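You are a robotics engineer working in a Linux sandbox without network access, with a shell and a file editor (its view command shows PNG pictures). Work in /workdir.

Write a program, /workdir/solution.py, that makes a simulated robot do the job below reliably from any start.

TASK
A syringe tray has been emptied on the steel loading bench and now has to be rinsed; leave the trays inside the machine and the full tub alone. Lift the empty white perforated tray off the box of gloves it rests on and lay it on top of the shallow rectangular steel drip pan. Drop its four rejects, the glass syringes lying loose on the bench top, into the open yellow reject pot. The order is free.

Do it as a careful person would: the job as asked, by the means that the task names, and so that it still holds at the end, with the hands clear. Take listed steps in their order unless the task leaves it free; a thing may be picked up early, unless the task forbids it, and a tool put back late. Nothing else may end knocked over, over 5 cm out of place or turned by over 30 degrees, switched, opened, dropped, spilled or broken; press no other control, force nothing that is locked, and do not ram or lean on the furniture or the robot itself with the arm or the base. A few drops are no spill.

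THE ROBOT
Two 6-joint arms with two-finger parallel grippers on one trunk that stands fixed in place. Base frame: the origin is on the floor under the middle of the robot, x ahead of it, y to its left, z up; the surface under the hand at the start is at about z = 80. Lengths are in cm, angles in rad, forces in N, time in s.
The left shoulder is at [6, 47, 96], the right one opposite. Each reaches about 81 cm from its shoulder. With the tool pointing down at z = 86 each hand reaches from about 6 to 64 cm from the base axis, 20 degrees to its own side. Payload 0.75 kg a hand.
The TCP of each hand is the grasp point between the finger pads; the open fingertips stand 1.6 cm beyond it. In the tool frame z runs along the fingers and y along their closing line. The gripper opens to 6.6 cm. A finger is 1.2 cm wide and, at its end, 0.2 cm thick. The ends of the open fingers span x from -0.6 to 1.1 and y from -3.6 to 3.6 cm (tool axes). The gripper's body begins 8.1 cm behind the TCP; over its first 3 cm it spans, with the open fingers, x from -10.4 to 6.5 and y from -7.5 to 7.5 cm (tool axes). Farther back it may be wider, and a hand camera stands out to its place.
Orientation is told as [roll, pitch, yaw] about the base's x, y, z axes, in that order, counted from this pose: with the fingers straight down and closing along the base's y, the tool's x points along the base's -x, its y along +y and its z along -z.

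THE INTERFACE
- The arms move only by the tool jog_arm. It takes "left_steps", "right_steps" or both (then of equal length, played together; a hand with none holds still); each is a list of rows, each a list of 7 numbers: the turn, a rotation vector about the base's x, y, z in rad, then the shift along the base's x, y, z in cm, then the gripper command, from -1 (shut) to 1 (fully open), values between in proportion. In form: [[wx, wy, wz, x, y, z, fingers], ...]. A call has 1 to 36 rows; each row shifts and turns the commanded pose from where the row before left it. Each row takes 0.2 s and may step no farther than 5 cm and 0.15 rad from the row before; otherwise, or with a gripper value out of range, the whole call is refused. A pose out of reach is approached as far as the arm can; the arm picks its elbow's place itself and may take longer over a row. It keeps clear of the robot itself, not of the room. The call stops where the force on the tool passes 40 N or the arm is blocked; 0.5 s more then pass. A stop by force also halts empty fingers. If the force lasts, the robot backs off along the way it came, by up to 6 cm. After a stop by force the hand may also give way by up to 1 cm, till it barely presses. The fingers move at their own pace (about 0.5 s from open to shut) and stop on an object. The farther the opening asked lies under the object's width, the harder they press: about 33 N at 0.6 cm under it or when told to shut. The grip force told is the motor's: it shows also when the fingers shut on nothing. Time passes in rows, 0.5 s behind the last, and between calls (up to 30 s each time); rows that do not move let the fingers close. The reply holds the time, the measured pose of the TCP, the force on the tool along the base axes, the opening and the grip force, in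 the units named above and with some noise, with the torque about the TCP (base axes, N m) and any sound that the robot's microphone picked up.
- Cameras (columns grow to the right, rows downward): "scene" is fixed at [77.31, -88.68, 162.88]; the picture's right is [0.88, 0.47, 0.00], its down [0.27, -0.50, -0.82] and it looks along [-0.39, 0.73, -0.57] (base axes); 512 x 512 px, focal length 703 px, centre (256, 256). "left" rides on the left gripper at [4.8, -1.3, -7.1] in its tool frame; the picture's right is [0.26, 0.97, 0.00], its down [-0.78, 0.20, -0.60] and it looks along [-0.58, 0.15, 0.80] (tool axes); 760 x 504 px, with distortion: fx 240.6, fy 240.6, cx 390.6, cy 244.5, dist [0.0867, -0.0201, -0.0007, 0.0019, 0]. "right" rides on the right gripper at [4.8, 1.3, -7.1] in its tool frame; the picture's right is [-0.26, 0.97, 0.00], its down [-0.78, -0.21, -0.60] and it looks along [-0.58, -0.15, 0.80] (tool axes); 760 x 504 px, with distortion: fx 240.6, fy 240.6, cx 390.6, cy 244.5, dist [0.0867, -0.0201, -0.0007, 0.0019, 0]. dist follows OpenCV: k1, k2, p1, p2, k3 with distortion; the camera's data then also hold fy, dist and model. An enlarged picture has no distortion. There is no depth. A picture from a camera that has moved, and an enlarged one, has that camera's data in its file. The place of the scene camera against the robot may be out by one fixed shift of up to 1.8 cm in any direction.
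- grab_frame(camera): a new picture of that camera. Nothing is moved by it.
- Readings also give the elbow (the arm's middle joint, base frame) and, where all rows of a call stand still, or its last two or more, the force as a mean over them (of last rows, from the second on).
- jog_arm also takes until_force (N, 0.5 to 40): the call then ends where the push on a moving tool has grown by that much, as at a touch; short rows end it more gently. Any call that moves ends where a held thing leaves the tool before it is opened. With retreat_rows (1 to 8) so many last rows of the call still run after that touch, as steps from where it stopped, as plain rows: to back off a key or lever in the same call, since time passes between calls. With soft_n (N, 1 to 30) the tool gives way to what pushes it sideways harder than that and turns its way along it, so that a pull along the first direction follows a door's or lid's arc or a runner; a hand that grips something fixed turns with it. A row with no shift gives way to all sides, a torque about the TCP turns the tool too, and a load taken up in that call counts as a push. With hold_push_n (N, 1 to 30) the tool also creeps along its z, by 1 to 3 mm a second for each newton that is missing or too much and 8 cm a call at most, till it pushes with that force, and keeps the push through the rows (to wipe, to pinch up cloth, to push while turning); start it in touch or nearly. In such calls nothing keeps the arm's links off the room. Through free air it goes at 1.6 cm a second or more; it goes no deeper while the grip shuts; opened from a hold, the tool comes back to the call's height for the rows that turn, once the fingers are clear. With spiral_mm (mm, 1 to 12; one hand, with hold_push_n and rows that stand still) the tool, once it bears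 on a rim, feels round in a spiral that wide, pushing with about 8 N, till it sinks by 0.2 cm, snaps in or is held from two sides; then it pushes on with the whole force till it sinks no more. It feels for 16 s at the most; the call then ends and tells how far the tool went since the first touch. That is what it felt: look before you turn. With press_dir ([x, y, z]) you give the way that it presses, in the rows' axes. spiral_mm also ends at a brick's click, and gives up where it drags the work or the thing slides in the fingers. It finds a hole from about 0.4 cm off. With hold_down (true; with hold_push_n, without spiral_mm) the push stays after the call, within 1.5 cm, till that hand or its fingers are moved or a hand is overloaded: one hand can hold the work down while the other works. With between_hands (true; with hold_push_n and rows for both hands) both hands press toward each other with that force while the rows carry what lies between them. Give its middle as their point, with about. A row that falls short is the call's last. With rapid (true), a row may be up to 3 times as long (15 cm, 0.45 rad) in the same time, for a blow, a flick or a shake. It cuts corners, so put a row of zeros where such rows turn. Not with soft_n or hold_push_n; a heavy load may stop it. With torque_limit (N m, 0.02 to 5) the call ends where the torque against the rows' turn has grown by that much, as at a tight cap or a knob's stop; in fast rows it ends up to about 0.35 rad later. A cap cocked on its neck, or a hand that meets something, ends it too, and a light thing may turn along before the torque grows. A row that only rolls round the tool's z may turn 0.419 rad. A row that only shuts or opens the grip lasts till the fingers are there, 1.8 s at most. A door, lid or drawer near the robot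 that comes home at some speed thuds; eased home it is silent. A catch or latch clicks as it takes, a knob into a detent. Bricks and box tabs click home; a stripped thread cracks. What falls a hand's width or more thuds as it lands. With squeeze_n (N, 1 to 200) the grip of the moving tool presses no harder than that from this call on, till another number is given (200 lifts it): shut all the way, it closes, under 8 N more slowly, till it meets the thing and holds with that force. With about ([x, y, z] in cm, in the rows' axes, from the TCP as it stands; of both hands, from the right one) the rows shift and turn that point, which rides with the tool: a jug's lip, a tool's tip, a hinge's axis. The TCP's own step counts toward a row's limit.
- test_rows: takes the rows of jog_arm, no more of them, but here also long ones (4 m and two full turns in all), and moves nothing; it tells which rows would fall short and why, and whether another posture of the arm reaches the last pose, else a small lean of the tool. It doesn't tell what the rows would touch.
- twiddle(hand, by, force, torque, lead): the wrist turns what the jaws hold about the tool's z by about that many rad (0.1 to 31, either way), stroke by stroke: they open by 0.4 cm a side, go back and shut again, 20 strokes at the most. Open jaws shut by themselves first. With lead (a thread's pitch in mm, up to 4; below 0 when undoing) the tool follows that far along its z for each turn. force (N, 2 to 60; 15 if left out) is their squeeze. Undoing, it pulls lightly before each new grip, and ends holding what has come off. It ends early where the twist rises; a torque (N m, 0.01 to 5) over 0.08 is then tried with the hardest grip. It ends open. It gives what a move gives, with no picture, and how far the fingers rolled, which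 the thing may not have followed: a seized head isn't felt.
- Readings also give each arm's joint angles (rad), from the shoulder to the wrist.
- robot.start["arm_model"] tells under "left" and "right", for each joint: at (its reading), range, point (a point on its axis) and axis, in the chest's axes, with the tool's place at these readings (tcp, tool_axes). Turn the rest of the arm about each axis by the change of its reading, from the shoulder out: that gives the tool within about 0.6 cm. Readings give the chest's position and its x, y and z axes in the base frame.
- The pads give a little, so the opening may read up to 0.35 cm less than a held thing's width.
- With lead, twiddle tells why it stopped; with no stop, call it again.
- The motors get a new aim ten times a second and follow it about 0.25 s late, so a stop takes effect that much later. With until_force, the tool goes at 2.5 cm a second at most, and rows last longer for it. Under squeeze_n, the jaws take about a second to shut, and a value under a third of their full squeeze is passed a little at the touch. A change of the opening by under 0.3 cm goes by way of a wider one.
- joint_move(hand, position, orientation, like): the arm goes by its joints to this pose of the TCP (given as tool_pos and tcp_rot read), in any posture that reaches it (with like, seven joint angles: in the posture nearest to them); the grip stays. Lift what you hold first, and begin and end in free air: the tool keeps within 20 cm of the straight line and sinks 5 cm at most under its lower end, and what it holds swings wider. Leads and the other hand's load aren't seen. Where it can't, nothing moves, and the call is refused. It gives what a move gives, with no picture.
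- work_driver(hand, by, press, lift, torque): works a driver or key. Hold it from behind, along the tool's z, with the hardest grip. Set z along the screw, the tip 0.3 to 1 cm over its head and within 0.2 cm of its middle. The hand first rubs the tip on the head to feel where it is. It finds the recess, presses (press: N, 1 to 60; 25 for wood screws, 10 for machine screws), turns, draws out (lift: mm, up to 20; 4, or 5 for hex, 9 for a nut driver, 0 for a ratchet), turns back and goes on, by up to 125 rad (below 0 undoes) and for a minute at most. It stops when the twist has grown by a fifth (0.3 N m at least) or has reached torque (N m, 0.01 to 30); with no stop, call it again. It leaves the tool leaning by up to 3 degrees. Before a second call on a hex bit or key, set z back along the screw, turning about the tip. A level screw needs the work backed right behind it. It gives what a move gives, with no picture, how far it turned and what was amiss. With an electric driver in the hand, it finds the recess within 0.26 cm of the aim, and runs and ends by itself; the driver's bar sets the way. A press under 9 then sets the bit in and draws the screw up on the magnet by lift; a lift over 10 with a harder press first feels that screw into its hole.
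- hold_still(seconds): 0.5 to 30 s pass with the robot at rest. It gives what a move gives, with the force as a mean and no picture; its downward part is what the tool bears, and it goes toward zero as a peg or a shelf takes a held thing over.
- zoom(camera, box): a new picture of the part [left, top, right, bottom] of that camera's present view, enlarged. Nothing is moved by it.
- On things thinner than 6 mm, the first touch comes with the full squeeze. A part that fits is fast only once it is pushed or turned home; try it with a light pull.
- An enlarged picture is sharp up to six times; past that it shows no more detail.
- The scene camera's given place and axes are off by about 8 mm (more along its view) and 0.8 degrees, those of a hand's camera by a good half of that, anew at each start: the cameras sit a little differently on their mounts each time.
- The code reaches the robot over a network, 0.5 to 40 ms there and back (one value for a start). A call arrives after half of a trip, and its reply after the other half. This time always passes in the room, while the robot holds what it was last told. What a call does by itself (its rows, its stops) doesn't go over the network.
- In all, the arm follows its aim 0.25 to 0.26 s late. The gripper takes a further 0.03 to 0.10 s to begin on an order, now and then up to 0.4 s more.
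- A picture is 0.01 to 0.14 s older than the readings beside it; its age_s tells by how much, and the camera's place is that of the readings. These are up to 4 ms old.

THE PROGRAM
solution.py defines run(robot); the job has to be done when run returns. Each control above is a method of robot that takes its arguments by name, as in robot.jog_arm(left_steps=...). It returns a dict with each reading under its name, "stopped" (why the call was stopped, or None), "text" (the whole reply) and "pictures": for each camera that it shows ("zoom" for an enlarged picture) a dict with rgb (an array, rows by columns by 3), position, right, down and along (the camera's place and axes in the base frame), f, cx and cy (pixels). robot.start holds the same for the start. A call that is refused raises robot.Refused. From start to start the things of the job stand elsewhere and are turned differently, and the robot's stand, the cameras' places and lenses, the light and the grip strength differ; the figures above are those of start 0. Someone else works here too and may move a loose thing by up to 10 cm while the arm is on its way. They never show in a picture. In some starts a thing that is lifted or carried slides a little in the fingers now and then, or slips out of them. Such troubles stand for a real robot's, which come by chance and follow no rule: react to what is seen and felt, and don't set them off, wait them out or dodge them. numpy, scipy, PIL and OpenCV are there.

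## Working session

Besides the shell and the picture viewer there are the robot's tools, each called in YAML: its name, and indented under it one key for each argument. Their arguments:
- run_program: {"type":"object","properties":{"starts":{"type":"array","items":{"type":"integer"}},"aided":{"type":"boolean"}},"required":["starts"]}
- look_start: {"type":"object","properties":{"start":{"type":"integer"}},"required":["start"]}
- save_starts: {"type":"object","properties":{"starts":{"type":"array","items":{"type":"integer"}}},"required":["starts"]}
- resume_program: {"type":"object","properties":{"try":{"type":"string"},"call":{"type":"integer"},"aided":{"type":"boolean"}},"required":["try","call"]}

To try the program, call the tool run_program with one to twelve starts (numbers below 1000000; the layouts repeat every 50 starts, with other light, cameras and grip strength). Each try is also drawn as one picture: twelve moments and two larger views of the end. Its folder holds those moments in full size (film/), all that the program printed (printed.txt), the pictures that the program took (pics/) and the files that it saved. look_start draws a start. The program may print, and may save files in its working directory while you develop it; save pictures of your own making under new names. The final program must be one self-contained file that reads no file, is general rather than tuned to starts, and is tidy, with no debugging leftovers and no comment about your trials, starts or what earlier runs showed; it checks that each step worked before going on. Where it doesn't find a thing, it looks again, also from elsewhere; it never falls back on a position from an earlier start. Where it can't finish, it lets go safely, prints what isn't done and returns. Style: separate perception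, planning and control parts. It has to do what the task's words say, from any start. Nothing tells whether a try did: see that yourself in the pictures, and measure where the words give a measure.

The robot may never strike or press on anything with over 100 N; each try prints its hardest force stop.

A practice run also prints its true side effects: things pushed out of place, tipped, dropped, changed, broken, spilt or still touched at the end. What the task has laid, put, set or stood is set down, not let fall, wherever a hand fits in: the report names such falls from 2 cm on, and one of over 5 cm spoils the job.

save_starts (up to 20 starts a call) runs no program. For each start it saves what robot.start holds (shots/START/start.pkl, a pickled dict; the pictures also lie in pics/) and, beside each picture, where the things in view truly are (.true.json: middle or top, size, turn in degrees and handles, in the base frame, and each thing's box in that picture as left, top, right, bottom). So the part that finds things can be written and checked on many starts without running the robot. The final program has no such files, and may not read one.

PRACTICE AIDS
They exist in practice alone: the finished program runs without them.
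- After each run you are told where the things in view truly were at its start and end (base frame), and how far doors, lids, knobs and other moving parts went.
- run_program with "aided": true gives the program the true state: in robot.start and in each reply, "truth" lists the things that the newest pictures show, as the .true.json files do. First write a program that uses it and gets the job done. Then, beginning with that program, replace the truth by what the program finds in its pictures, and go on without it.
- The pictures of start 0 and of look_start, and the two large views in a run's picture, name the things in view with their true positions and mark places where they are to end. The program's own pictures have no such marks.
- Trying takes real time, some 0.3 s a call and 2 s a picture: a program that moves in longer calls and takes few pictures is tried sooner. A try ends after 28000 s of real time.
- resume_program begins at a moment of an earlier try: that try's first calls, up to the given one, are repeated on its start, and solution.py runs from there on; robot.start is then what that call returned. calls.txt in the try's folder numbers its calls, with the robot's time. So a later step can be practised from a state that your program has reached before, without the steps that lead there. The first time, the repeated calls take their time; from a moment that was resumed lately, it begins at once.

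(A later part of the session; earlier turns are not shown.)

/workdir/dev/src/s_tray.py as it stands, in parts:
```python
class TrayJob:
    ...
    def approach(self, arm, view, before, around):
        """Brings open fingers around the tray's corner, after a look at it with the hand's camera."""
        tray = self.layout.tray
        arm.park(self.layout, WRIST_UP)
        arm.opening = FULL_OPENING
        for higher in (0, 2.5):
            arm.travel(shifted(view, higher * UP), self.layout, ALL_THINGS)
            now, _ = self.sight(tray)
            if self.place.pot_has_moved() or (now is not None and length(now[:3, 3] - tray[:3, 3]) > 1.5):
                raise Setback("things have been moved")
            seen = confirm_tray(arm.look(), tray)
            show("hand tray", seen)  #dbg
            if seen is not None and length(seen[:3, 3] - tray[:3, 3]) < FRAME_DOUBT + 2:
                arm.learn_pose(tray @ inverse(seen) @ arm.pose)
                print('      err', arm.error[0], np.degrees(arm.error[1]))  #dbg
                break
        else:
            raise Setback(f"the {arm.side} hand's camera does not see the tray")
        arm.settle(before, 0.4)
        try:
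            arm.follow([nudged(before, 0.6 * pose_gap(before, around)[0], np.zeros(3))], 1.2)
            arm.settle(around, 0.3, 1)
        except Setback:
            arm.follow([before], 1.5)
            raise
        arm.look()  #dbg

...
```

```bash
cd /workdir/dev; sed -i 's/raise Setback("things have been moved")/raise Setback("things are not where they were seen")/' src/s_tray.py; ./build.sh final; awk 'length>120' ../solution.py; grep -n "dbg\|print(\|open(\|truth" ../solution.py; cat src/d_syringe.py src/k_kin.py src/m_plan.py | grep -v "#dbg"
```

```text
1728 ../solution.py
795:    def lies_open(self, point, eye):
1272:            print(f"Setback: {setback}")
1330:                        if self.layout.lies_open(syringe[:3, 3], camera.pose[:3, 3])
1724:        print(f"Not done: only {syringes.done} of the {REJECTS} syringes are known to be in the pot.")
1726:        print("Not done: the tray does not lie on the drip pan.")
1728:        print("Done.")
def green_excess(view, bluish):
    """How much greener each place of a plan view is than the surface around it; it may be so much bluish."""
    red, green, blue = np.log(view.blur(view.rgb, 0.12) + 25).transpose(2, 0, 1)
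    excess = []
    for ratio in (green - red, green - blue):
        coded = np.clip(128 + 250 * ratio, 0, 255).astype(np.uint8)
        around = (cv2.medianBlur(coded, 2 * int(2 * view.scale) + 1).astype(np.float32) - 128) / 250
        excess.append(ratio - around)
    pale = view.seen & (green - blue < 0.35)
    return np.where(pale, np.clip(np.minimum(excess[0], 2 * (excess[1] + bluish)), -0.03, 0.2), 0).astype(np.float32)


def strip(along, across):
    """A grid of points over a rectangle, given as two ranges."""
    return np.stack(np.meshgrid(np.arange(along[0], along[1] + 0.01, 0.2),
                                np.arange(across[0], across[1] + 0.01, 0.1)), -1).reshape(-1, 2)


class SyringeView(PlanView):
    """A plan view of the bench that tells how much a place (x, y, yaw towards the cap) looks like a syringe."""

    def __init__(self, camera, plane, half, bluish=0.0):
        super().__init__(camera, plane, half, 8)
        green, grey = green_excess(self, bluish), self.blur(self.grey, 0.12)
        usual = np.median(grey[self.seen]) if self.seen.any() else 0
        # A glint along the barrel takes the colour of the glass beside it.
        glint = grey > 1.15 * cv2.morphologyEx(grey, cv2.MORPH_OPEN, np.ones((5, 5), np.uint8))
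        self.green = np.where(glint, cv2.morphologyEx(green, cv2.MORPH_CLOSE, np.ones((5, 5), np.uint8)), green)
        self.shade = np.where(self.seen, -np.log(np.maximum(grey + 25, 0.5 * (usual + 25))), -5).astype(np.float32)

    def evidence(self, places):
        """Greenness of the barrel and darkness of the cap at each of some places."""
        x, y, yaw = np.atleast_2d(places).T[..., None]

        def mean(image, along, across):
            u, v = strip(along, across).T
            points = np.stack([x + u * np.cos(yaw) - v * np.sin(yaw), y + u * np.sin(yaw) + v * np.cos(yaw)], -1)
            return self.read(image, points).mean(axis=-1)

        def ridge(image, along):
            beside = (mean(image, along, (0.7, 1.0)) + mean(image, along, (-1.0, -0.7))) / 2
            return mean(image, along, (-0.3, 0.3)) - beside

        cap = ridge(self.shade, (2.4, 3.6)) - 0.5 * ridge(self.shade, (4.1, 4.5)) - 0.5 * ridge(self.shade, (1.2, 1.8))
        return ridge(self.green, (-3.6, 1.8)), cap

    def likeness(self, places):
        barrel, cap = self.evidence(places)
        return barrel + 0.15 * np.minimum(cap, 15 * barrel)

    def fit(self, start):
        """The pose of the syringe that fits best near a place, with its evidence."""
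        place = climb(lambda place: self.likeness(place)[0], start, [0.25, 0.25, 0.08])
        return self.plane @ flat_pose(place[:2], 0, place[2]), *np.ravel(self.evidence(place))

    def barrel_spots(self):
        """Places and directions where a thin green bar shows."""
        reach = int(3 * self.scale)
        x, y = np.meshgrid(*[np.arange(-reach, reach + 1) / self.scale] * 2)
        yaws, scores = np.arange(0, np.pi, np.pi / 24), []
        for yaw in yaws:
            along, across = x * np.cos(yaw) + y * np.sin(yaw), y * np.cos(yaw) - x * np.sin(yaw)
            halves = []
            for half in (np.abs(along - 1.3) < 1.3, np.abs(along + 1.3) < 1.3):
                core, *sides = [(half & (np.abs(across - middle) < width)).astype(np.float32)
                                for middle, width in ((0, 0.35), (0.95, 0.25), (-0.95, 0.25))]
                halves += [cv2.filter2D(self.green, -1, core / core.sum() - side / side.sum()) for side in sides]
            scores.append(np.min(halves, axis=0))
        best = np.argmax(scores, axis=0)
        spots = peaks(np.max(scores, axis=0), int(0.7 * self.scale), 0.02)[:16]
        return [np.r_[self.local(spot), yaws[best[int(round(spot[1])), int(round(spot[0]))]]] for spot in spots]


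def find_syringes(camera, centre, half):
    """Poses of the syringes lying on the bench around a centre; x points from the middle to the cap."""
    view, found = SyringeView(camera, flat_pose(centre, SYRINGE_Z), half), []
    for x, y, yaw in view.barrel_spots():
        starts = [np.r_[[x, y] + slide * heading(way)[:2], way] for way in (yaw, yaw + np.pi)
                  for slide in np.arange(-1, 3.6, 0.5)]
        pose, barrel, cap = view.fit(starts[np.argmax(view.likeness(starts))])
        if 0.022 < barrel < 0.1 and 0.15 < cap < 1 and all(length(pose[:3, 3] - other[:3, 3]) > 0.8 for other in found):
            found.append(pose)
    return found


def track_syringe(camera, syringe, reach):
    """Pose of a syringe that is expected near a pose, pointing about the same way; None if there is none."""
    view = SyringeView(camera, syringe, reach + 5, 0.03)
    places = np.array(list(itertools.product(np.arange(-reach, reach + 0.1, 0.5), np.arange(-reach, reach + 0.1, 0.25),
                                             np.arange(-0.2, 0.21, 0.08))))
    pose, barrel, cap = view.fit(places[np.argmax(view.likeness(places) * (1 - 0.02 * places[:, 1] ** 2))])
    return pose if barrel > (0.025 if cap > 0.03 else 0.07) else None


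# --------------------------------------------------------------------------- planning

class Kinematics:
    """Closed-form kinematics of one arm, elbow up, with its sizes taken from the arm model."""

    STRAIGHT = np.array([[0.0, 0.0, 1.0], [0.0, 1.0, 0.0], [-1.0, 0.0, 0.0]])
    JOINTS = [0, 1, 3, 4, 5, 6]
    LEAST_FOLD = 0.55

    def __init__(self, model, chest):
        points, tcp = np.array(model["point"], float), np.array(model["tcp"], float)
        self.shoulder = chest + points[1]
        upper_arm, forearm = points[3] - points[1], points[5] - points[3]
        self.upper_arm, self.forearm, self.hand = length(upper_arm), length(forearm), length(tcp - points[5])
        ahead = np.cross(model["axis"][1], UP)
        self.crank = np.arctan2(upper_arm @ ahead, upper_arm[2]) - model["at"][1]
        mirror = np.sign(model["axis"][0][2])
        self.signs = np.array([mirror, 1, 1, mirror, 1, mirror])
        self.limits = np.array(model["range"], float)[self.JOINTS]
        self.limits[2, 0] = max(self.limits[2, 0], self.crank + self.LEAST_FOLD)

    def frames(self, joints):
        """Elbow point, wrist point and tool pose."""
        waist, lift, elbow, twist, bend, roll = joints * self.signs
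        plane = turn(waist * UP)
        elbow_at = self.shoulder + plane @ turn([0, lift + self.crank, 0]) @ (self.upper_arm * UP)
        forearm = plane @ turn([0, lift + elbow - np.pi / 2, 0]) @ turn([twist, 0, 0])
        wrist_at = elbow_at + self.forearm * forearm[:, 0]
        axes = forearm @ turn([0, bend, 0]) @ turn([roll, 0, 0]) @ self.STRAIGHT
        return elbow_at, wrist_at, make_pose(wrist_at + self.hand * axes[:, 2], axes)

    def pose(self, joints):
        return self.frames(joints)[2]

    def postures(self, pose):
        """The joint angles that give a tool pose, with the wrist bent either way; stops not heeded."""
        wrist = pose[:3, 3] - self.hand * pose[:3, 2] - self.shoulder
        span, a, b = length(wrist), self.upper_arm, self.forearm
        if not abs(a - b) + 5 < span < a + b:
            return []
        waist = azimuth_of(wrist)
        lean = np.arccos(wrist[2] / span) - np.arccos((a * a + span * span - b * b) / (2 * a * span))
        fold = np.arccos((span * span - a * a - b * b) / (2 * a * b))
        rest = (turn(waist * UP) @ turn([0, lean + fold - np.pi / 2, 0])).T @ pose[:3, :3] @ self.STRAIGHT.T
        bend = np.arccos(np.clip(rest[0, 0], -1, 1))
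        twist, roll = np.arctan2(rest[1, 0], -rest[2, 0]), np.arctan2(rest[0, 1], rest[0, 2])
        return [np.r_[waist, lean - self.crank, fold + self.crank, wrist_joints] * self.signs
                for wrist_joints in ([twist, bend, roll], [wrap(twist + np.pi), -bend, wrap(roll + np.pi)])]

    def slack(self, joints):
        """How far the nearest joint is from its stop."""
        return min((joints - self.limits[:, 0]).min(), (self.limits[:, 1] - joints).min())

    def solve(self, pose, like, slack=0.0):
        """The posture for a pose with the wrist bent as in `like`; None if the joints do not allow it."""
        options = self.postures(pose)
        joints = options[int(like[4] < 0)] if options else None
        return joints if options and self.slack(joints) >= slack else None

    def trace(self, poses, like, slack=0.0):
        """Postures along a chain of nearby poses; None if one is out of reach or the wrist would whirl."""
        chain = []
        for pose in poses:
            joints = self.solve(pose, like, slack)
            if joints is None or (chain and np.abs(joints - chain[-1]).max() > 1.0):
                return None
            chain.append(joints)
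        return chain


def steps_between(start, end, size):
    """Evenly spaced joint angles after start up to end, no joint turning by more than size a step."""
    return list(np.linspace(start, end, int(np.abs(end - start).max() / size) + 2)[1:])


def plan_route(kinematics, layout, start, end, load, names):
    """Postures from one to another, with the arm raised at the shoulder as far as it takes to pass the things."""
    def clearance(joints):
        return min(layout.arm_clearance(kinematics, joints, names),
                   layout.clearance(transform(kinematics.pose(joints), load), names))

    enough, routes = min(3.5, clearance(start) - 0.3, clearance(end) - 0.3), []
    for hops in sorted(((a, b) for a in (0, 0.12, 0.25, 0.4) for b in (0, 0.12, 0.25, 0.4)), key=sum):
        corners = [start, start - hops[0] * np.eye(6)[1], end - hops[1] * np.eye(6)[1], end]
        route = [joints for a, b in zip(corners, corners[1:]) if np.any(a != b) for joints in steps_between(a, b, 0.06)]
        routes.append((min(map(clearance, route), default=enough), route))
        if routes[-1][0] >= enough:
            break
    return max(routes, key=lambda option: option[0])[1]


def backed(pose, distance):
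    """A tool pose drawn back along its fingers."""
    return shifted(pose, -distance * pose[:3, 2])


def stretch(chain):
    """How far postures straighten the elbow into the range where the force readings are mostly friction."""
    return max(0, 1.05 - min(joints[2] for joints in chain))


def syringe_grasp(syringe, style):
    """Tool pose with the fingertips on the bench around a syringe's barrel."""
    flip, pitch, lean, swivel = style
    axes = syringe[:3, :3] @ turn([lean, 0, 0]) @ turn([0, pitch, 0]) @ turn((flip + swivel) * UP) @ TOOL_DOWN
    tips = transform(syringe, [-0.3, 0, 0]) + axes[:, 2] * (SYRINGE_Z - BENCH_Z) / -axes[2, 2]
    return make_pose(tips - axes @ [0.25, 0, FINGER_TIP], axes)


def plan_syringe_grasp(kinematics, layout, syringe, others, styles=GRASP_STYLES, failed=()):
    """The cost, style and opening of the best way to take a syringe; None if the arm has none."""
    names, options = ("pot", "pan", "box", "tray", "stand"), []
    for style in styles:
        grasp = syringe_grasp(syringe, style)
        chain = kinematics.trace([grasp, backed(grasp, HOVER)], WRIST_DOWN, 0.05)
        if chain is None or abs(chain[0][5]) > 2.7:
            continue
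        effort = np.abs(style[1:]) @ [1.5, 5, 3] + 0.2 * abs(chain[0][5]) + 8 * stretch(chain)
        effort += sum(0.5 + (old[0] == style[0]) + (old == style) for old in failed)
        room = min([layout.arm_clearance(kinematics, joints, names) for joints in chain]
                   + [layout.clearance(transform(backed(grasp, HOVER), finger_points(HOVER_OPENING)), names) + 0.5])
        for opening in (3.2, 2.2):
            fingers = transform(grasp, finger_points(opening))
            gap = min([layout.clearance(fingers, names)]
                      + [cKDTree(transform(other, SYRINGE_BODY)).query(fingers)[0].min() for other in others])
            if room > 0.3:
                cost = effort + 1.2 * max(0, 2.8 - room) + 2 * max(0, 1.0 - gap) + 0.3 * (opening < 3)
                options.append((cost, style, opening))
    return min(options, key=lambda option: option[0], default=None)


def drop_poses(pot, held, style):
    """Tool poses to view the pot, to wait over it and to let go of a syringe in its mouth."""
    azimuth, dip, height = style
    axes = tool_axes(azimuth, dip)
    release = make_pose(pot[:3, 3] + height * UP - axes @ held[:3, 3], axes)
    above = shifted(release, max(2.0 + SYRINGE_LENGTH / 2 * abs(axes[2] @ held[:3, 0]) - height, 1) * UP)
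    return make_pose(pot[:3, 3] - axes @ [1, 0, 10.5], axes), above, release


def plan_drop(kinematics, layout, held):
    """The cost and style of the best way to bring a held syringe into the pot; None if it is out of reach."""
    radial, options = azimuth_of(layout.pot[:3, 3] - kinematics.shoulder), []
    for swing, dip in itertools.product(np.radians([0, -20, 20]), np.radians([80, 70, 60, 50, 42, 35])):
        for height in np.arange(-4, 3.1, 0.5):
            style = (radial + swing, dip, height)
            poses = drop_poses(layout.pot, held, style)
            chain = kinematics.trace(poses, WRIST_DOWN, 0.03)
            if chain is None or min(joints[4] for joints in chain) < 0.15:
                continue
            room = min(layout.arm_clearance(kinematics, chain[2], ("pot", "box", "tray")),
                       layout.clearance(transform(poses[2], finger_points(DROP_OPENING)), ["pot wall"]))
            if room > 1.7:
                spare = layout.clearance(transform(poses[2] @ held, SYRINGE_BODY), ["pot wall"])
                options.append((0.3 * height + 2 * max(0, 1.8 - spare) + abs(swing) + 8 * stretch(chain), style))
                break
    return min(options, key=lambda option: option[0], default=None)


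def plan_relay(giver, taker, layout, syringe, style, others):
    """The shift by which one arm can move a syringe so that the other can take it; None if there is no room."""
    options = []
    for x, y in itertools.product((2, 5), range(-8, 9, 4)):
        spot = make_pose([syringe[0, 3] + x, y, SYRINGE_Z], syringe[:3, :3])
        body = transform(spot, SYRINGE_BODY)
        room = min([layout.clearance(body, ("pot", "pan", "box", "tray"))]
                   + [cKDTree(transform(other, SYRINGE_BODY)).query(body)[0].min() for other in others])
        if room <= 2:
            continue
        plans = [plan_syringe_grasp(giver, layout, spot, others, [style]),
                 plan_syringe_grasp(taker, layout, spot, others)]
        if None not in plans:
            options.append((plans[0][0] + plans[1][0], spot[:3, 3] - syringe[:3, 3]))
    return min(options, key=lambda option: option[0], default=(0, None))[1]


def lookouts(side):
    """Tool poses from which a hand's camera overlooks the bench, the stretch before the robot first."""
    sign = 1 if side == "left" else -1
    spots = (26, 10, 24, 95), (32, 10, 22, 95), (26, 26, 24, 95), (40, 12, 24, 86), (42, 28, 27, 90)
    return [make_pose([x, sign * y, BENCH_Z + height], tool_axes(0, np.radians(dip))) for x, y, height, dip in spots]
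```

```bash
cd /workdir/dev; cp ../solution.py final_v15.py; rm -rf src_v15; cp -r src src_v15
```

```text
(no output)
```

run_program:
  starts: [8001,8002,8006,8007,8008,8009,8010,8012,8013,8015,8016,8018]

```text
start 8001: the program ran to its end; ended at 272 s after 174 calls; force stops 0; side effects: none; picture: runs/042_start8001/film.png
truly, at the start (base frame, cm): empty syringe tray middle [52.0, 18.0, 87.5], turned -90.0 degrees; steel drip pan middle [44.0, -18.1, 81.4], turned 15.0 degrees; sound sample syringe middle [25.9, -8.0, 80.5], turned -90.0 degrees; reject pot middle [33.3, 14.6, 85.9], turned 171.0 degrees; sound sample syringe middle [25.9, -13.0, 80.5], turned -90.0 degrees; sound sample syringe middle [25.9, -18.0, 80.5], turned -90.0 degrees; cracked sample syringe middle [25.9, -23.0, 80.5], turned -90.0 degrees; magnifying glass middle [51.5, 64.5, 80.9], turned -85.0 degrees; tip cap middle [22.5, -23.0, 80.4], turned -90.0 degrees; sponge middle [51.0, 45.0, 81.6]; batch card middle [63.0, 67.0, 80.0], turned -86.0 degrees; wiping cloth middle [57.8, 86.8, 80.1]
truly, at the end (base frame, cm): empty syringe tray middle [44.1, -17.6, 83.7], turned -50.0 degrees; steel drip pan middle [44.0, -18.1, 81.4], turned 15.0 degrees; reject pot middle [33.3, 14.6, 85.9], turned 171.0 degrees; magnifying glass middle [51.5, 64.5, 80.9], turned -85.0 degrees
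truly, parts that move: tare button slides from 0 (shut) to 2 (open) mm: -0 at the start, -0 to -0 on the way, -0 at the end; right bench drawer slides from 0 (shut) to 340 (open) mm: 0 at the start, 0 to 0 on the way, 0 at the end
Done.

start 8002: the program ran to its end; ended at 271 s after 170 calls; force stops 0; side effects: none; picture: runs/042_start8002/film.png
truly, at the start (base frame, cm): empty syringe tray middle [52.0, 23.0, 87.5], turned -90.0 degrees; steel drip pan middle [45.9, -4.8, 81.4], turned 60.0 degrees; sound sample syringe middle [25.9, -3.0, 80.5], turned -90.0 degrees; reject pot middle [31.3, 15.6, 85.9], turned 94.0 degrees; sound sample syringe middle [25.9, -8.0, 80.5], turned -90.0 degrees; sound sample syringe middle [25.9, -13.0, 80.5], turned -90.0 degrees; cracked sample syringe middle [25.9, -18.0, 80.5], turned -90.0 degrees; tip cap middle [22.5, -8.0, 80.4], turned -90.0 degrees; tip cap middle [22.5, -13.0, 80.4], turned -90.0 degrees; tip cap middle [22.5, -3.0, 80.4], turned -90.0 degrees; tip cap middle [22.5, -18.0, 80.4], turned -90.0 degrees; magnifying glass middle [51.5, 69.5, 80.9], turned -85.0 degrees; sponge middle [51.0, 50.0, 81.6]
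truly, at the end (base frame, cm): empty syringe tray middle [45.8, -5.0, 83.7], turned -75.0 degrees; steel drip pan middle [45.9, -4.8, 81.4], turned 60.0 degrees; reject pot middle [31.4, 15.7, 85.9], turned 94.0 degrees; sponge middle [51.0, 50.0, 81.6]; magnifying glass middle [51.5, 69.5, 80.9], turned -85.0 degrees
truly, parts that move: left bench drawer slides from 0 (shut) to 340 (open) mm: 0 at the start, 0 to 0 on the way, 0 at the end; tare button slides from 0 (shut) to 2 (open) mm: -0 at the start, -0 to -0 on the way, -0 at the end; right bench drawer slides from 0 (shut) to 340 (open) mm: 0 at the start, 0 to 0 on the way, 0 at the end
Done.

start 8006: the program ran to its end; ended at 236 s after 151 calls; force stops 0; side effects: none; picture: runs/042_start8006/film.png
truly, at the start (base frame, cm): empty syringe tray middle [57.0, 18.0, 87.5], turned -90.0 degrees; steel drip pan middle [54.5, -14.6, 81.4], turned 100.0 degrees; sound sample syringe middle [30.9, -8.0, 80.5], turned -90.0 degrees; reject pot middle [32.3, 14.0, 85.9], turned -160.0 degrees; sound sample syringe middle [30.9, -13.0, 80.5], turned -90.0 degrees; sound sample syringe middle [30.9, -18.0, 80.5], turned -90.0 degrees; cracked sample syringe middle [30.9, -23.0, 80.5], turned -90.0 degrees; tip cap middle [27.5, -18.0, 80.4], turned -90.0 degrees; tip cap middle [27.5, -23.0, 80.4], turned -90.0 degrees; tip cap middle [27.5, -13.0, 80.4], turned -90.0 degrees; tip cap middle [27.5, -8.0, 80.4], turned -90.0 degrees; magnifying glass middle [56.5, 64.5, 80.9], turned -85.0 degrees; sponge middle [56.0, 45.0, 81.6]; batch card middle [68.0, 67.0, 80.0], turned -86.0 degrees; wiping cloth middle [62.8, 86.8, 80.1]
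truly, at the end (base frame, cm): empty syringe tray middle [53.7, -15.4, 83.7], turned -93.0 degrees; steel drip pan middle [54.5, -14.6, 81.4], turned 100.0 degrees; reject pot middle [32.3, 14.1, 85.9], turned -160.0 degrees; magnifying glass middle [56.5, 64.5, 80.9], turned -85.0 degrees; sponge middle [56.0, 45.0, 81.6]; batch card middle [68.0, 67.0, 80.0], turned -86.0 degrees; wiping cloth middle [62.8, 86.8, 80.1]
truly, parts that move: right bench drawer slides from 0 (shut) to 340 (open) mm: 0 at the start, 0 to 0 on the way, 0 at the end; left bench drawer slides from 0 (shut) to 340 (open) mm: 0 at the start, 0 to 0 on the way, 0 at the end; tare button slides from 0 (shut) to 2 (open) mm: -0 at the start, -0 to -0 on the way, -0 at the end
Done.

start 8007: the program ran to its end; ended at 272 s after 175 calls; force stops 0; side effects: none; picture: runs/042_start8007/film.png
truly, at the start (base frame, cm): empty syringe tray middle [52.0, 18.0, 87.5], turned -90.0 degrees; steel drip pan middle [44.5, -10.1, 81.4], turned 51.0 degrees; sound sample syringe middle [25.9, -8.0, 80.5], turned -90.0 degrees; reject pot middle [28.1, 15.4, 85.9], turned 1.0 degrees; sound sample syringe middle [25.9, -13.0, 80.5], turned -90.0 degrees; sound sample syringe middle [25.9, -18.0, 80.5], turned -90.0 degrees; cracked sample syringe middle [25.9, -23.0, 80.5], turned -90.0 degrees; tip cap middle [22.5, -18.0, 80.4], turned -90.0 degrees; tip cap middle [22.5, -13.0, 80.4], turned -90.0 degrees; tip cap middle [22.5, -23.0, 80.4], turned -90.0 degrees; magnifying glass middle [51.5, 64.5, 80.9], turned -85.0 degrees; tip cap middle [22.5, -8.0, 80.4], turned -90.0 degrees; sponge middle [51.0, 45.0, 81.6]; batch card middle [63.0, 67.0, 80.0],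 turned -86.0 degrees; wiping cloth middle [57.8, 86.8, 80.1]
truly, at the end (base frame, cm): empty syringe tray middle [43.9, -11.3, 83.7], turned -71.0 degrees; steel drip pan middle [44.5, -10.1, 81.4], turned 51.0 degrees; reject pot middle [28.2, 15.5, 85.9], turned 1.0 degrees; magnifying glass middle [51.5, 64.5, 80.9], turned -85.0 degrees
truly, parts that move: right bench drawer slides from 0 (shut) to 340 (open) mm: 0 at the start, 0 to 0 on the way, 0 at the end; left bench drawer slides from 0 (shut) to 340 (open) mm: 0 at the start, 0 to 0 on the way, 0 at the end; tare button slides from 0 (shut) to 2 (open) mm: -0 at the start, -0 to -0 on the way, -0 at the end
Done.

start 8008: the program ran to its end; ended at 278 s after 164 calls; force stops 1, the hardest at 40 N; side effects: none; picture: runs/042_start8008/film.png
truly, at the start (base frame, cm): empty syringe tray middle [52.0, 18.0, 87.5], turned -90.0 degrees; steel drip pan middle [48.0, -20.5, 81.4], turned -32.0 degrees; sound sample syringe middle [25.9, -8.0, 80.5], turned -90.0 degrees; reject pot middle [32.5, 16.9, 85.9], turned 155.0 degrees; sound sample syringe middle [25.9, -13.0, 80.5], turned -90.0 degrees; sound sample syringe middle [25.9, -18.0, 80.5], turned -90.0 degrees; cracked sample syringe middle [25.9, -23.0, 80.5], turned -90.0 degrees; tip cap middle [22.5, -8.0, 80.4], turned -90.0 degrees; tip cap middle [22.5, -23.0, 80.4], turned -90.0 degrees; tip cap middle [22.5, -18.0, 80.4], turned -90.0 degrees; tip cap middle [22.5, -13.0, 80.4], turned -90.0 degrees; box of nitrile gloves middle [52.0, 18.0, 83.3], turned 0.0 degrees
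truly, at the end (base frame, cm): empty syringe tray middle [48.2, -20.1, 83.7], turned -83.0 degrees; steel drip pan middle [48.0, -20.5, 81.4], turned -32.0 degrees; sound sample syringe middle [33.4, 16.5, 80.9], turned -18.0 degrees; reject pot middle [32.6, 17.0, 85.9], turned 155.0 degrees; sound sample syringe middle [30.5, 16.7, 81.1], turned -166.0 degrees; sound sample syringe middle [31.8, 17.5, 80.9], turned 178.0 degrees; cracked sample syringe middle [32.7, 17.3, 82.0], turned 171.0 degrees; sponge middle [51.0, 45.0, 81.6]; batch card middle [63.0, 67.0, 80.0], turned -86.0 degrees; wiping cloth middle [57.8, 86.8, 80.1]; ink pad middle [78.5, 64.0, 80.8], turned -90.0 degrees
truly, parts that move: right bench drawer slides from 0 (shut) to 340 (open) mm: 0 at the start, 0 to 0 on the way, 0 at the end
Setback: the right arm was held up: stopped in row 1 (right hand): the force on the tool passed its limit at 40 N (the readings are from after the stop); the commanded pose is now the measured one
Done.

start 8009: the program ran to its end; ended at 244 s after 154 calls; force stops 0; side effects: none; picture: runs/042_start8009/film.png
truly, at the start (base frame, cm): empty syringe tray middle [52.0, 23.0, 87.5], turned -90.0 degrees; steel drip pan middle [50.0, -11.9, 81.4], turned -28.0 degrees; sound sample syringe middle [25.9, -3.0, 80.5], turned -90.0 degrees; reject pot middle [28.8, 20.9, 85.9], turned 123.0 degrees; sound sample syringe middle [25.9, -8.0, 80.5], turned -90.0 degrees; sound sample syringe middle [25.9, -13.0, 80.5], turned -90.0 degrees; cracked sample syringe middle [25.9, -18.0, 80.5], turned -90.0 degrees; tip cap middle [22.5, -13.0, 80.4], turned -90.0 degrees; tip cap middle [22.5, -8.0, 80.4], turned -90.0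 degrees; tip cap middle [22.5, -18.0, 80.4], turned -90.0 degrees; tip cap middle [22.5, -3.0, 80.4], turned -90.0 degrees; box of nitrile gloves middle [52.0, 23.0, 83.3], turned 0.0 degrees
truly, at the end (base frame, cm): empty syringe tray middle [50.3, -11.4, 83.7], turned -78.0 degrees; steel drip pan middle [50.0, -11.9, 81.4], turned -28.0 degrees; sound sample syringe middle [29.0, 21.9, 80.9], turned -12.0 degrees; reject pot middle [28.8, 20.9, 85.9], turned 123.0 degrees; sound sample syringe middle [30.8, 20.1, 81.4], turned -119.0 degrees; sound sample syringe middle [30.2, 21.1, 80.9], turned -12.0 degrees; cracked sample syringe middle [27.4, 22.1, 80.9], turned -21.0 degrees; sponge middle [51.0, 50.0, 81.6]; magnifying glass middle [51.5, 69.5, 80.9], turned -85.0 degrees; left bench drawer middle [37.9, 69.0, 67.3], slid to 0.0 (shut 0.0, open 34.0); box of nitrile gloves middle [52.0, 23.0, 83.3], turned 0.0 degrees; ink pad middle [78.5, 69.0, 80.8], turned -90.0 degrees
truly, parts that move: left bench drawer slides from 0 (shut) to 340 (open) mm: 0 at the start, 0 to 0 on the way, 0 at the end; right bench drawer slides from 0 (shut) to 340 (open) mm: 0 at the start, 0 to 0 on the way, 0 at the end
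Done.

start 8010: the program ran to its end; ended at 342 s after 183 calls; force stops 0; side effects: none; picture: runs/042_start8010/film.png
truly, at the start (base frame, cm): empty syringe tray middle [52.0, 28.0, 87.5], turned -90.0 degrees; steel drip pan middle [46.7, -7.9, 81.4], turned 178.0 degrees; sound sample syringe middle [25.9, 2.0, 80.5], turned -90.0 degrees; reject pot middle [32.8, 20.2, 85.9], turned 21.0 degrees; sound sample syringe middle [25.9, -3.0, 80.5], turned -90.0 degrees; sound sample syringe middle [25.9, -8.0, 80.5], turned -90.0 degrees; cracked sample syringe middle [25.9, -13.0, 80.5], turned -90.0 degrees; tip cap middle [22.5, -8.0, 80.4], turned -90.0 degrees; tip cap middle [22.5, -3.0, 80.4], turned -90.0 degrees; tip cap middle [22.5, -13.0, 80.4], turned -90.0 degrees; tip cap middle [22.5, 2.0, 80.4], turned -90.0 degrees; magnifying glass middle [51.5, 74.5, 80.9], turned -85.0 degrees; batch card middle [63.0, 77.0, 80.0], turned -86.0 degrees; right bench drawer middle [37.8, -14.8, 67.3], slid to 0.0 (shut 0.0, open 34.0)
truly, at the end (base frame, cm): empty syringe tray middle [46.9, -7.5, 83.7], turned -71.0 degrees; steel drip pan middle [46.7, -7.9, 81.4], turned 178.0 degrees; reject pot middle [32.8, 20.1, 85.9], turned 21.0 degrees; sponge middle [51.0, 55.0, 81.6]
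truly, parts that move: right bench drawer slides from 0 (shut) to 340 (open) mm: 0 at the start, 0 to 0 on the way, 0 at the end; tare button slides from 0 (shut) to 2 (open) mm: -0 at the start, -0 to -0 on the way, -0 at the end
Done.

start 8012: the program ran to its end; ended at 357 s after 192 calls; force stops 0; side effects: none; picture: runs/042_start8012/film.png
truly, at the start (base frame, cm): empty syringe tray middle [57.0, 28.0, 87.5], turned -90.0 degrees; steel drip pan middle [56.5, -13.7, 81.4], turned 135.0 degrees; sound sample syringe middle [30.9, 2.0, 80.5], turned -90.0 degrees; reject pot middle [32.3, 22.7, 85.9], turned -90.0 degrees; sound sample syringe middle [30.9, -3.0, 80.5], turned -90.0 degrees; sound sample syringe middle [30.9, -8.0, 80.5], turned -90.0 degrees; cracked sample syringe middle [30.9, -13.0, 80.5], turned -90.0 degrees; tip cap middle [27.5, -13.0, 80.4], turned -90.0 degrees; tip cap middle [27.5, -8.0, 80.4], turned -90.0 degrees; tip cap middle [27.5, -3.0, 80.4], turned -90.0 degrees; tip cap middle [27.5, 2.0, 80.4], turned -90.0 degrees; box of nitrile gloves middle [57.0, 28.0, 83.3], turned 0.0 degrees
truly, at the end (base frame, cm): empty syringe tray middle [55.3, -13.4, 83.7], turned -70.0 degrees; steel drip pan middle [56.5, -13.7, 81.4], turned 135.0 degrees; reject pot middle [32.4, 22.7, 85.9], turned -90.0 degrees
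truly, parts that move: left bench drawer slides from 0 (shut) to 340 (open) mm: 0 at the start, 0 to 0 on the way, 0 at the end; tare button slides from 0 (shut) to 2 (open) mm: -0 at the start, -0 to -0 on the way, -0 at the end; right bench drawer slides from 0 (shut) to 340 (open) mm: 0 at the start, 0 to 0 on the way, 0 at the end
Done.

start 8013: the program ran to its end; ended at 268 s after 167 calls; force stops 0; side effects: none; picture: runs/042_start8013/film.png
truly, at the start (base frame, cm): empty syringe tray middle [52.0, 28.0, 87.5], turned -90.0 degrees; steel drip pan middle [54.2, 5.5, 81.4], turned 151.0 degrees; sound sample syringe middle [25.9, 2.0, 80.5], turned -90.0 degrees; reject pot middle [28.3, 18.8, 85.9], turned 147.0 degrees; sound sample syringe middle [25.9, -3.0, 80.5], turned -90.0 degrees; sound sample syringe middle [25.9, -8.0, 80.5], turned -90.0 degrees; cracked sample syringe middle [25.9, -13.0, 80.5], turned -90.0 degrees; tip cap middle [22.5, -8.0, 80.4], turned -90.0 degrees; tip cap middle [22.5, -3.0, 80.4], turned -90.0 degrees; tip cap middle [22.5, -13.0, 80.4], turned -90.0 degrees; tip cap middle [22.5, 2.0, 80.4], turned -90.0 degrees; box of nitrile gloves middle [52.0, 28.0, 83.3], turned 0.0 degrees; sponge middle [51.0, 55.0, 81.6]
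truly, at the end (base frame, cm): empty syringe tray middle [54.4, 5.6, 83.7], turned -89.0 degrees; steel drip pan middle [54.2, 5.5, 81.4], turned 151.0 degrees; reject pot middle [28.3, 18.8, 85.9], turned 147.0 degrees; sponge middle [51.0, 55.0, 81.6]
truly, parts that move: tare button slides from 0 (shut) to 2 (open) mm: -0 at the start, -0 to -0 on the way, -0 at the end; right bench drawer slides from 0 (shut) to 340 (open) mm: 0 at the start, 0 to 0 on the way, 0 at the end
Done.

start 8015: the program ran to its end; ended at 265 s after 167 calls; force stops 0; side effects: none; picture: runs/042_start8015/film.png
truly, at the start (base frame, cm): empty syringe tray middle [52.0, 18.0, 87.5], turned -90.0 degrees; steel drip pan middle [47.2, -1.9, 81.4], turned 69.0 degrees; sound sample syringe middle [25.9, -8.0, 80.5], turned -90.0 degrees; reject pot middle [27.2, 8.6, 85.9], turned 103.0 degrees; sound sample syringe middle [25.9, -13.0, 80.5], turned -90.0 degrees; sound sample syringe middle [25.9, -18.0, 80.5], turned -90.0 degrees; cracked sample syringe middle [25.9, -23.0, 80.5], turned -90.0 degrees; tip cap middle [22.5, -18.0, 80.4], turned -90.0 degrees; tip cap middle [22.5, -23.0, 80.4], turned -90.0 degrees; tip cap middle [22.5, -13.0, 80.4], turned -90.0 degrees; tip cap middle [22.5, -8.0, 80.4], turned -90.0 degrees; box of nitrile gloves middle [52.0, 18.0, 83.3], turned 0.0 degrees
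truly, at the end (base frame, cm): empty syringe tray middle [46.7, -2.7, 83.7], turned -86.0 degrees; steel drip pan middle [47.2, -1.9, 81.4], turned 69.0 degrees; reject pot middle [27.2, 8.7, 85.9], turned 103.0 degrees; magnifying glass middle [51.5, 64.5, 80.9], turned -85.0 degrees; sponge middle [51.0, 45.0, 81.6]
truly, parts that move: right bench drawer slides from 0 (shut) to 340 (open) mm: 0 at the start, 0 to 0 on the way, 0 at the end; left bench drawer slides from 0 (shut) to 340 (open) mm: 0 at the start, 0 to 0 on the way, 0 at the end; tare button slides from 0 (shut) to 2 (open) mm: -0 at the start, -0 to -0 on the way, -0 at the end
Done.

start 8016: the program ran to its end; ended at 276 s after 175 calls; force stops 0; side effects: none; picture: runs/042_start8016/film.png
truly, at the start (base frame, cm): empty syringe tray middle [52.0, 23.0, 87.5], turned -90.0 degrees; steel drip pan middle [55.3, 2.5, 81.4], turned -32.0 degrees; sound sample syringe middle [25.9, -3.0, 80.5], turned -90.0 degrees; reject pot middle [28.3, 17.3, 85.9], turned -131.0 degrees; sound sample syringe middle [25.9, -8.0, 80.5], turned -90.0 degrees; sound sample syringe middle [25.9, -13.0, 80.5], turned -90.0 degrees; cracked sample syringe middle [25.9, -18.0, 80.5], turned -90.0 degrees; tip cap middle [22.5, -8.0, 80.4], turned -90.0 degrees; tip cap middle [22.5, -13.0, 80.4], turned -90.0 degrees; tip cap middle [22.5, -3.0, 80.4], turned -90.0 degrees; tip cap middle [22.5, -18.0, 80.4], turned -90.0 degrees; magnifying glass middle [51.5, 69.5, 80.9], turned -85.0 degrees; sponge middle [51.0, 50.0, 81.6]; batch card middle [63.0, 72.0, 80.0], turned -86.0 degrees; wiping cloth middle [57.8, 91.8, 80.1]
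truly, at the end (base frame, cm): empty syringe tray middle [55.5, 2.8, 83.7], turned -92.0 degrees; steel drip pan middle [55.3, 2.5, 81.4], turned -32.0 degrees; reject pot middle [28.3, 17.3, 85.9], turned -131.0 degrees; magnifying glass middle [51.5, 69.5, 80.9], turned -85.0 degrees; sponge middle [51.0, 50.0, 81.6]
truly, parts that move: right bench drawer slides from 0 (shut) to 340 (open) mm: 0 at the start, 0 to 0 on the way, 0 at the end; tare button slides from 0 (shut) to 2 (open) mm: -0 at the start, -0 to -0 on the way, -0 at the end
Done.

start 8018: the program ran to its end; ended at 265 s after 174 calls; force stops 0; side effects: none; picture: runs/042_start8018/film.png
truly, at the start (base frame, cm): empty syringe tray middle [52.0, 23.0, 87.5], turned -90.0 degrees; steel drip pan middle [52.9, -1.1, 81.4], turned 72.0 degrees; sound sample syringe middle [25.9, -3.0, 80.5], turned -90.0 degrees; reject pot middle [26.0, 9.4, 85.9], turned -5.0 degrees; sound sample syringe middle [25.9, -8.0, 80.5], turned -90.0 degrees; sound sample syringe middle [25.9, -13.0, 80.5], turned -90.0 degrees; cracked sample syringe middle [25.9, -18.0, 80.5], turned -90.0 degrees; tip cap middle [22.5, -13.0, 80.4], turned -90.0 degrees; tip cap middle [22.5, -8.0, 80.4], turned -90.0 degrees; tip cap middle [22.5, -18.0, 80.4], turned -90.0 degrees; tip cap middle [22.5, -3.0, 80.4], turned -90.0 degrees; magnifying glass middle [51.5, 69.5, 80.9], turned -85.0 degrees; sponge middle [51.0, 50.0, 81.6]; batch card middle [63.0, 72.0, 80.0], turned -86.0 degrees; wiping cloth middle [57.8, 91.8, 80.1]
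truly, at the end (base frame, cm): empty syringe tray middle [52.1, -1.6, 83.7], turned -86.0 degrees; steel drip pan middle [52.9, -1.1, 81.4], turned 72.0 degrees; reject pot middle [26.1, 9.5, 85.9], turned -5.0 degrees; sponge middle [51.0, 50.0, 81.6]; magnifying glass middle [51.5, 69.5, 80.9], turned -85.0 degrees
truly, parts that move: tare button slides from 0 (shut) to 2 (open) mm: -0 at the start, -0 to -0 on the way, -0 at the end; right bench drawer slides from 0 (shut) to 340 (open) mm: 0 at the start, 0 to 0 on the way, 0 at the end; left bench drawer slides from 0 (shut) to 340 (open) mm: 0 at the start, 0 to 0 on the way, 0 at the end
Done.
```

```bash
cd /workdir/dev; grep -n -i "stop\|force" ../runs/042_start8008/calls.txt ../runs/040_start6021/calls.txt | head; ls ../runs/042_start8008/pics/*.png | xargs -n1 basename | sed 's/.png//' | tr '\n' ' '
```

```text
000_left 000_right 000_scene 001_scene 002_zoom 003_scene 004_scene 008_right 009_scene 012_scene 013_right 016_right 024_right 025_scene 028_scene 029_right 032_right 043_right 044_scene 046_right 047_scene 055_right 056_scene 059_scene 060_right 063_right 074_right 075_scene 077_right 078_scene 085_right 086_scene 089_scene 090_right 092_right 102_right 103_scene 105_right 106_scene 113_right 114_scene 118_scene 119_right 123_right 135_right 136_scene 138_right 139_scene 146_right 147_scene 149_scene 150_zoom 151_scene 152_scene 155_zoom 156_scene 157_right 163_zoom 165_zoom 168_zoom 170_zoom 171_scene 172_scene 174_zoom 176_zoom 178_zoom 184_zoom 188_scene 189_zoom 
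```

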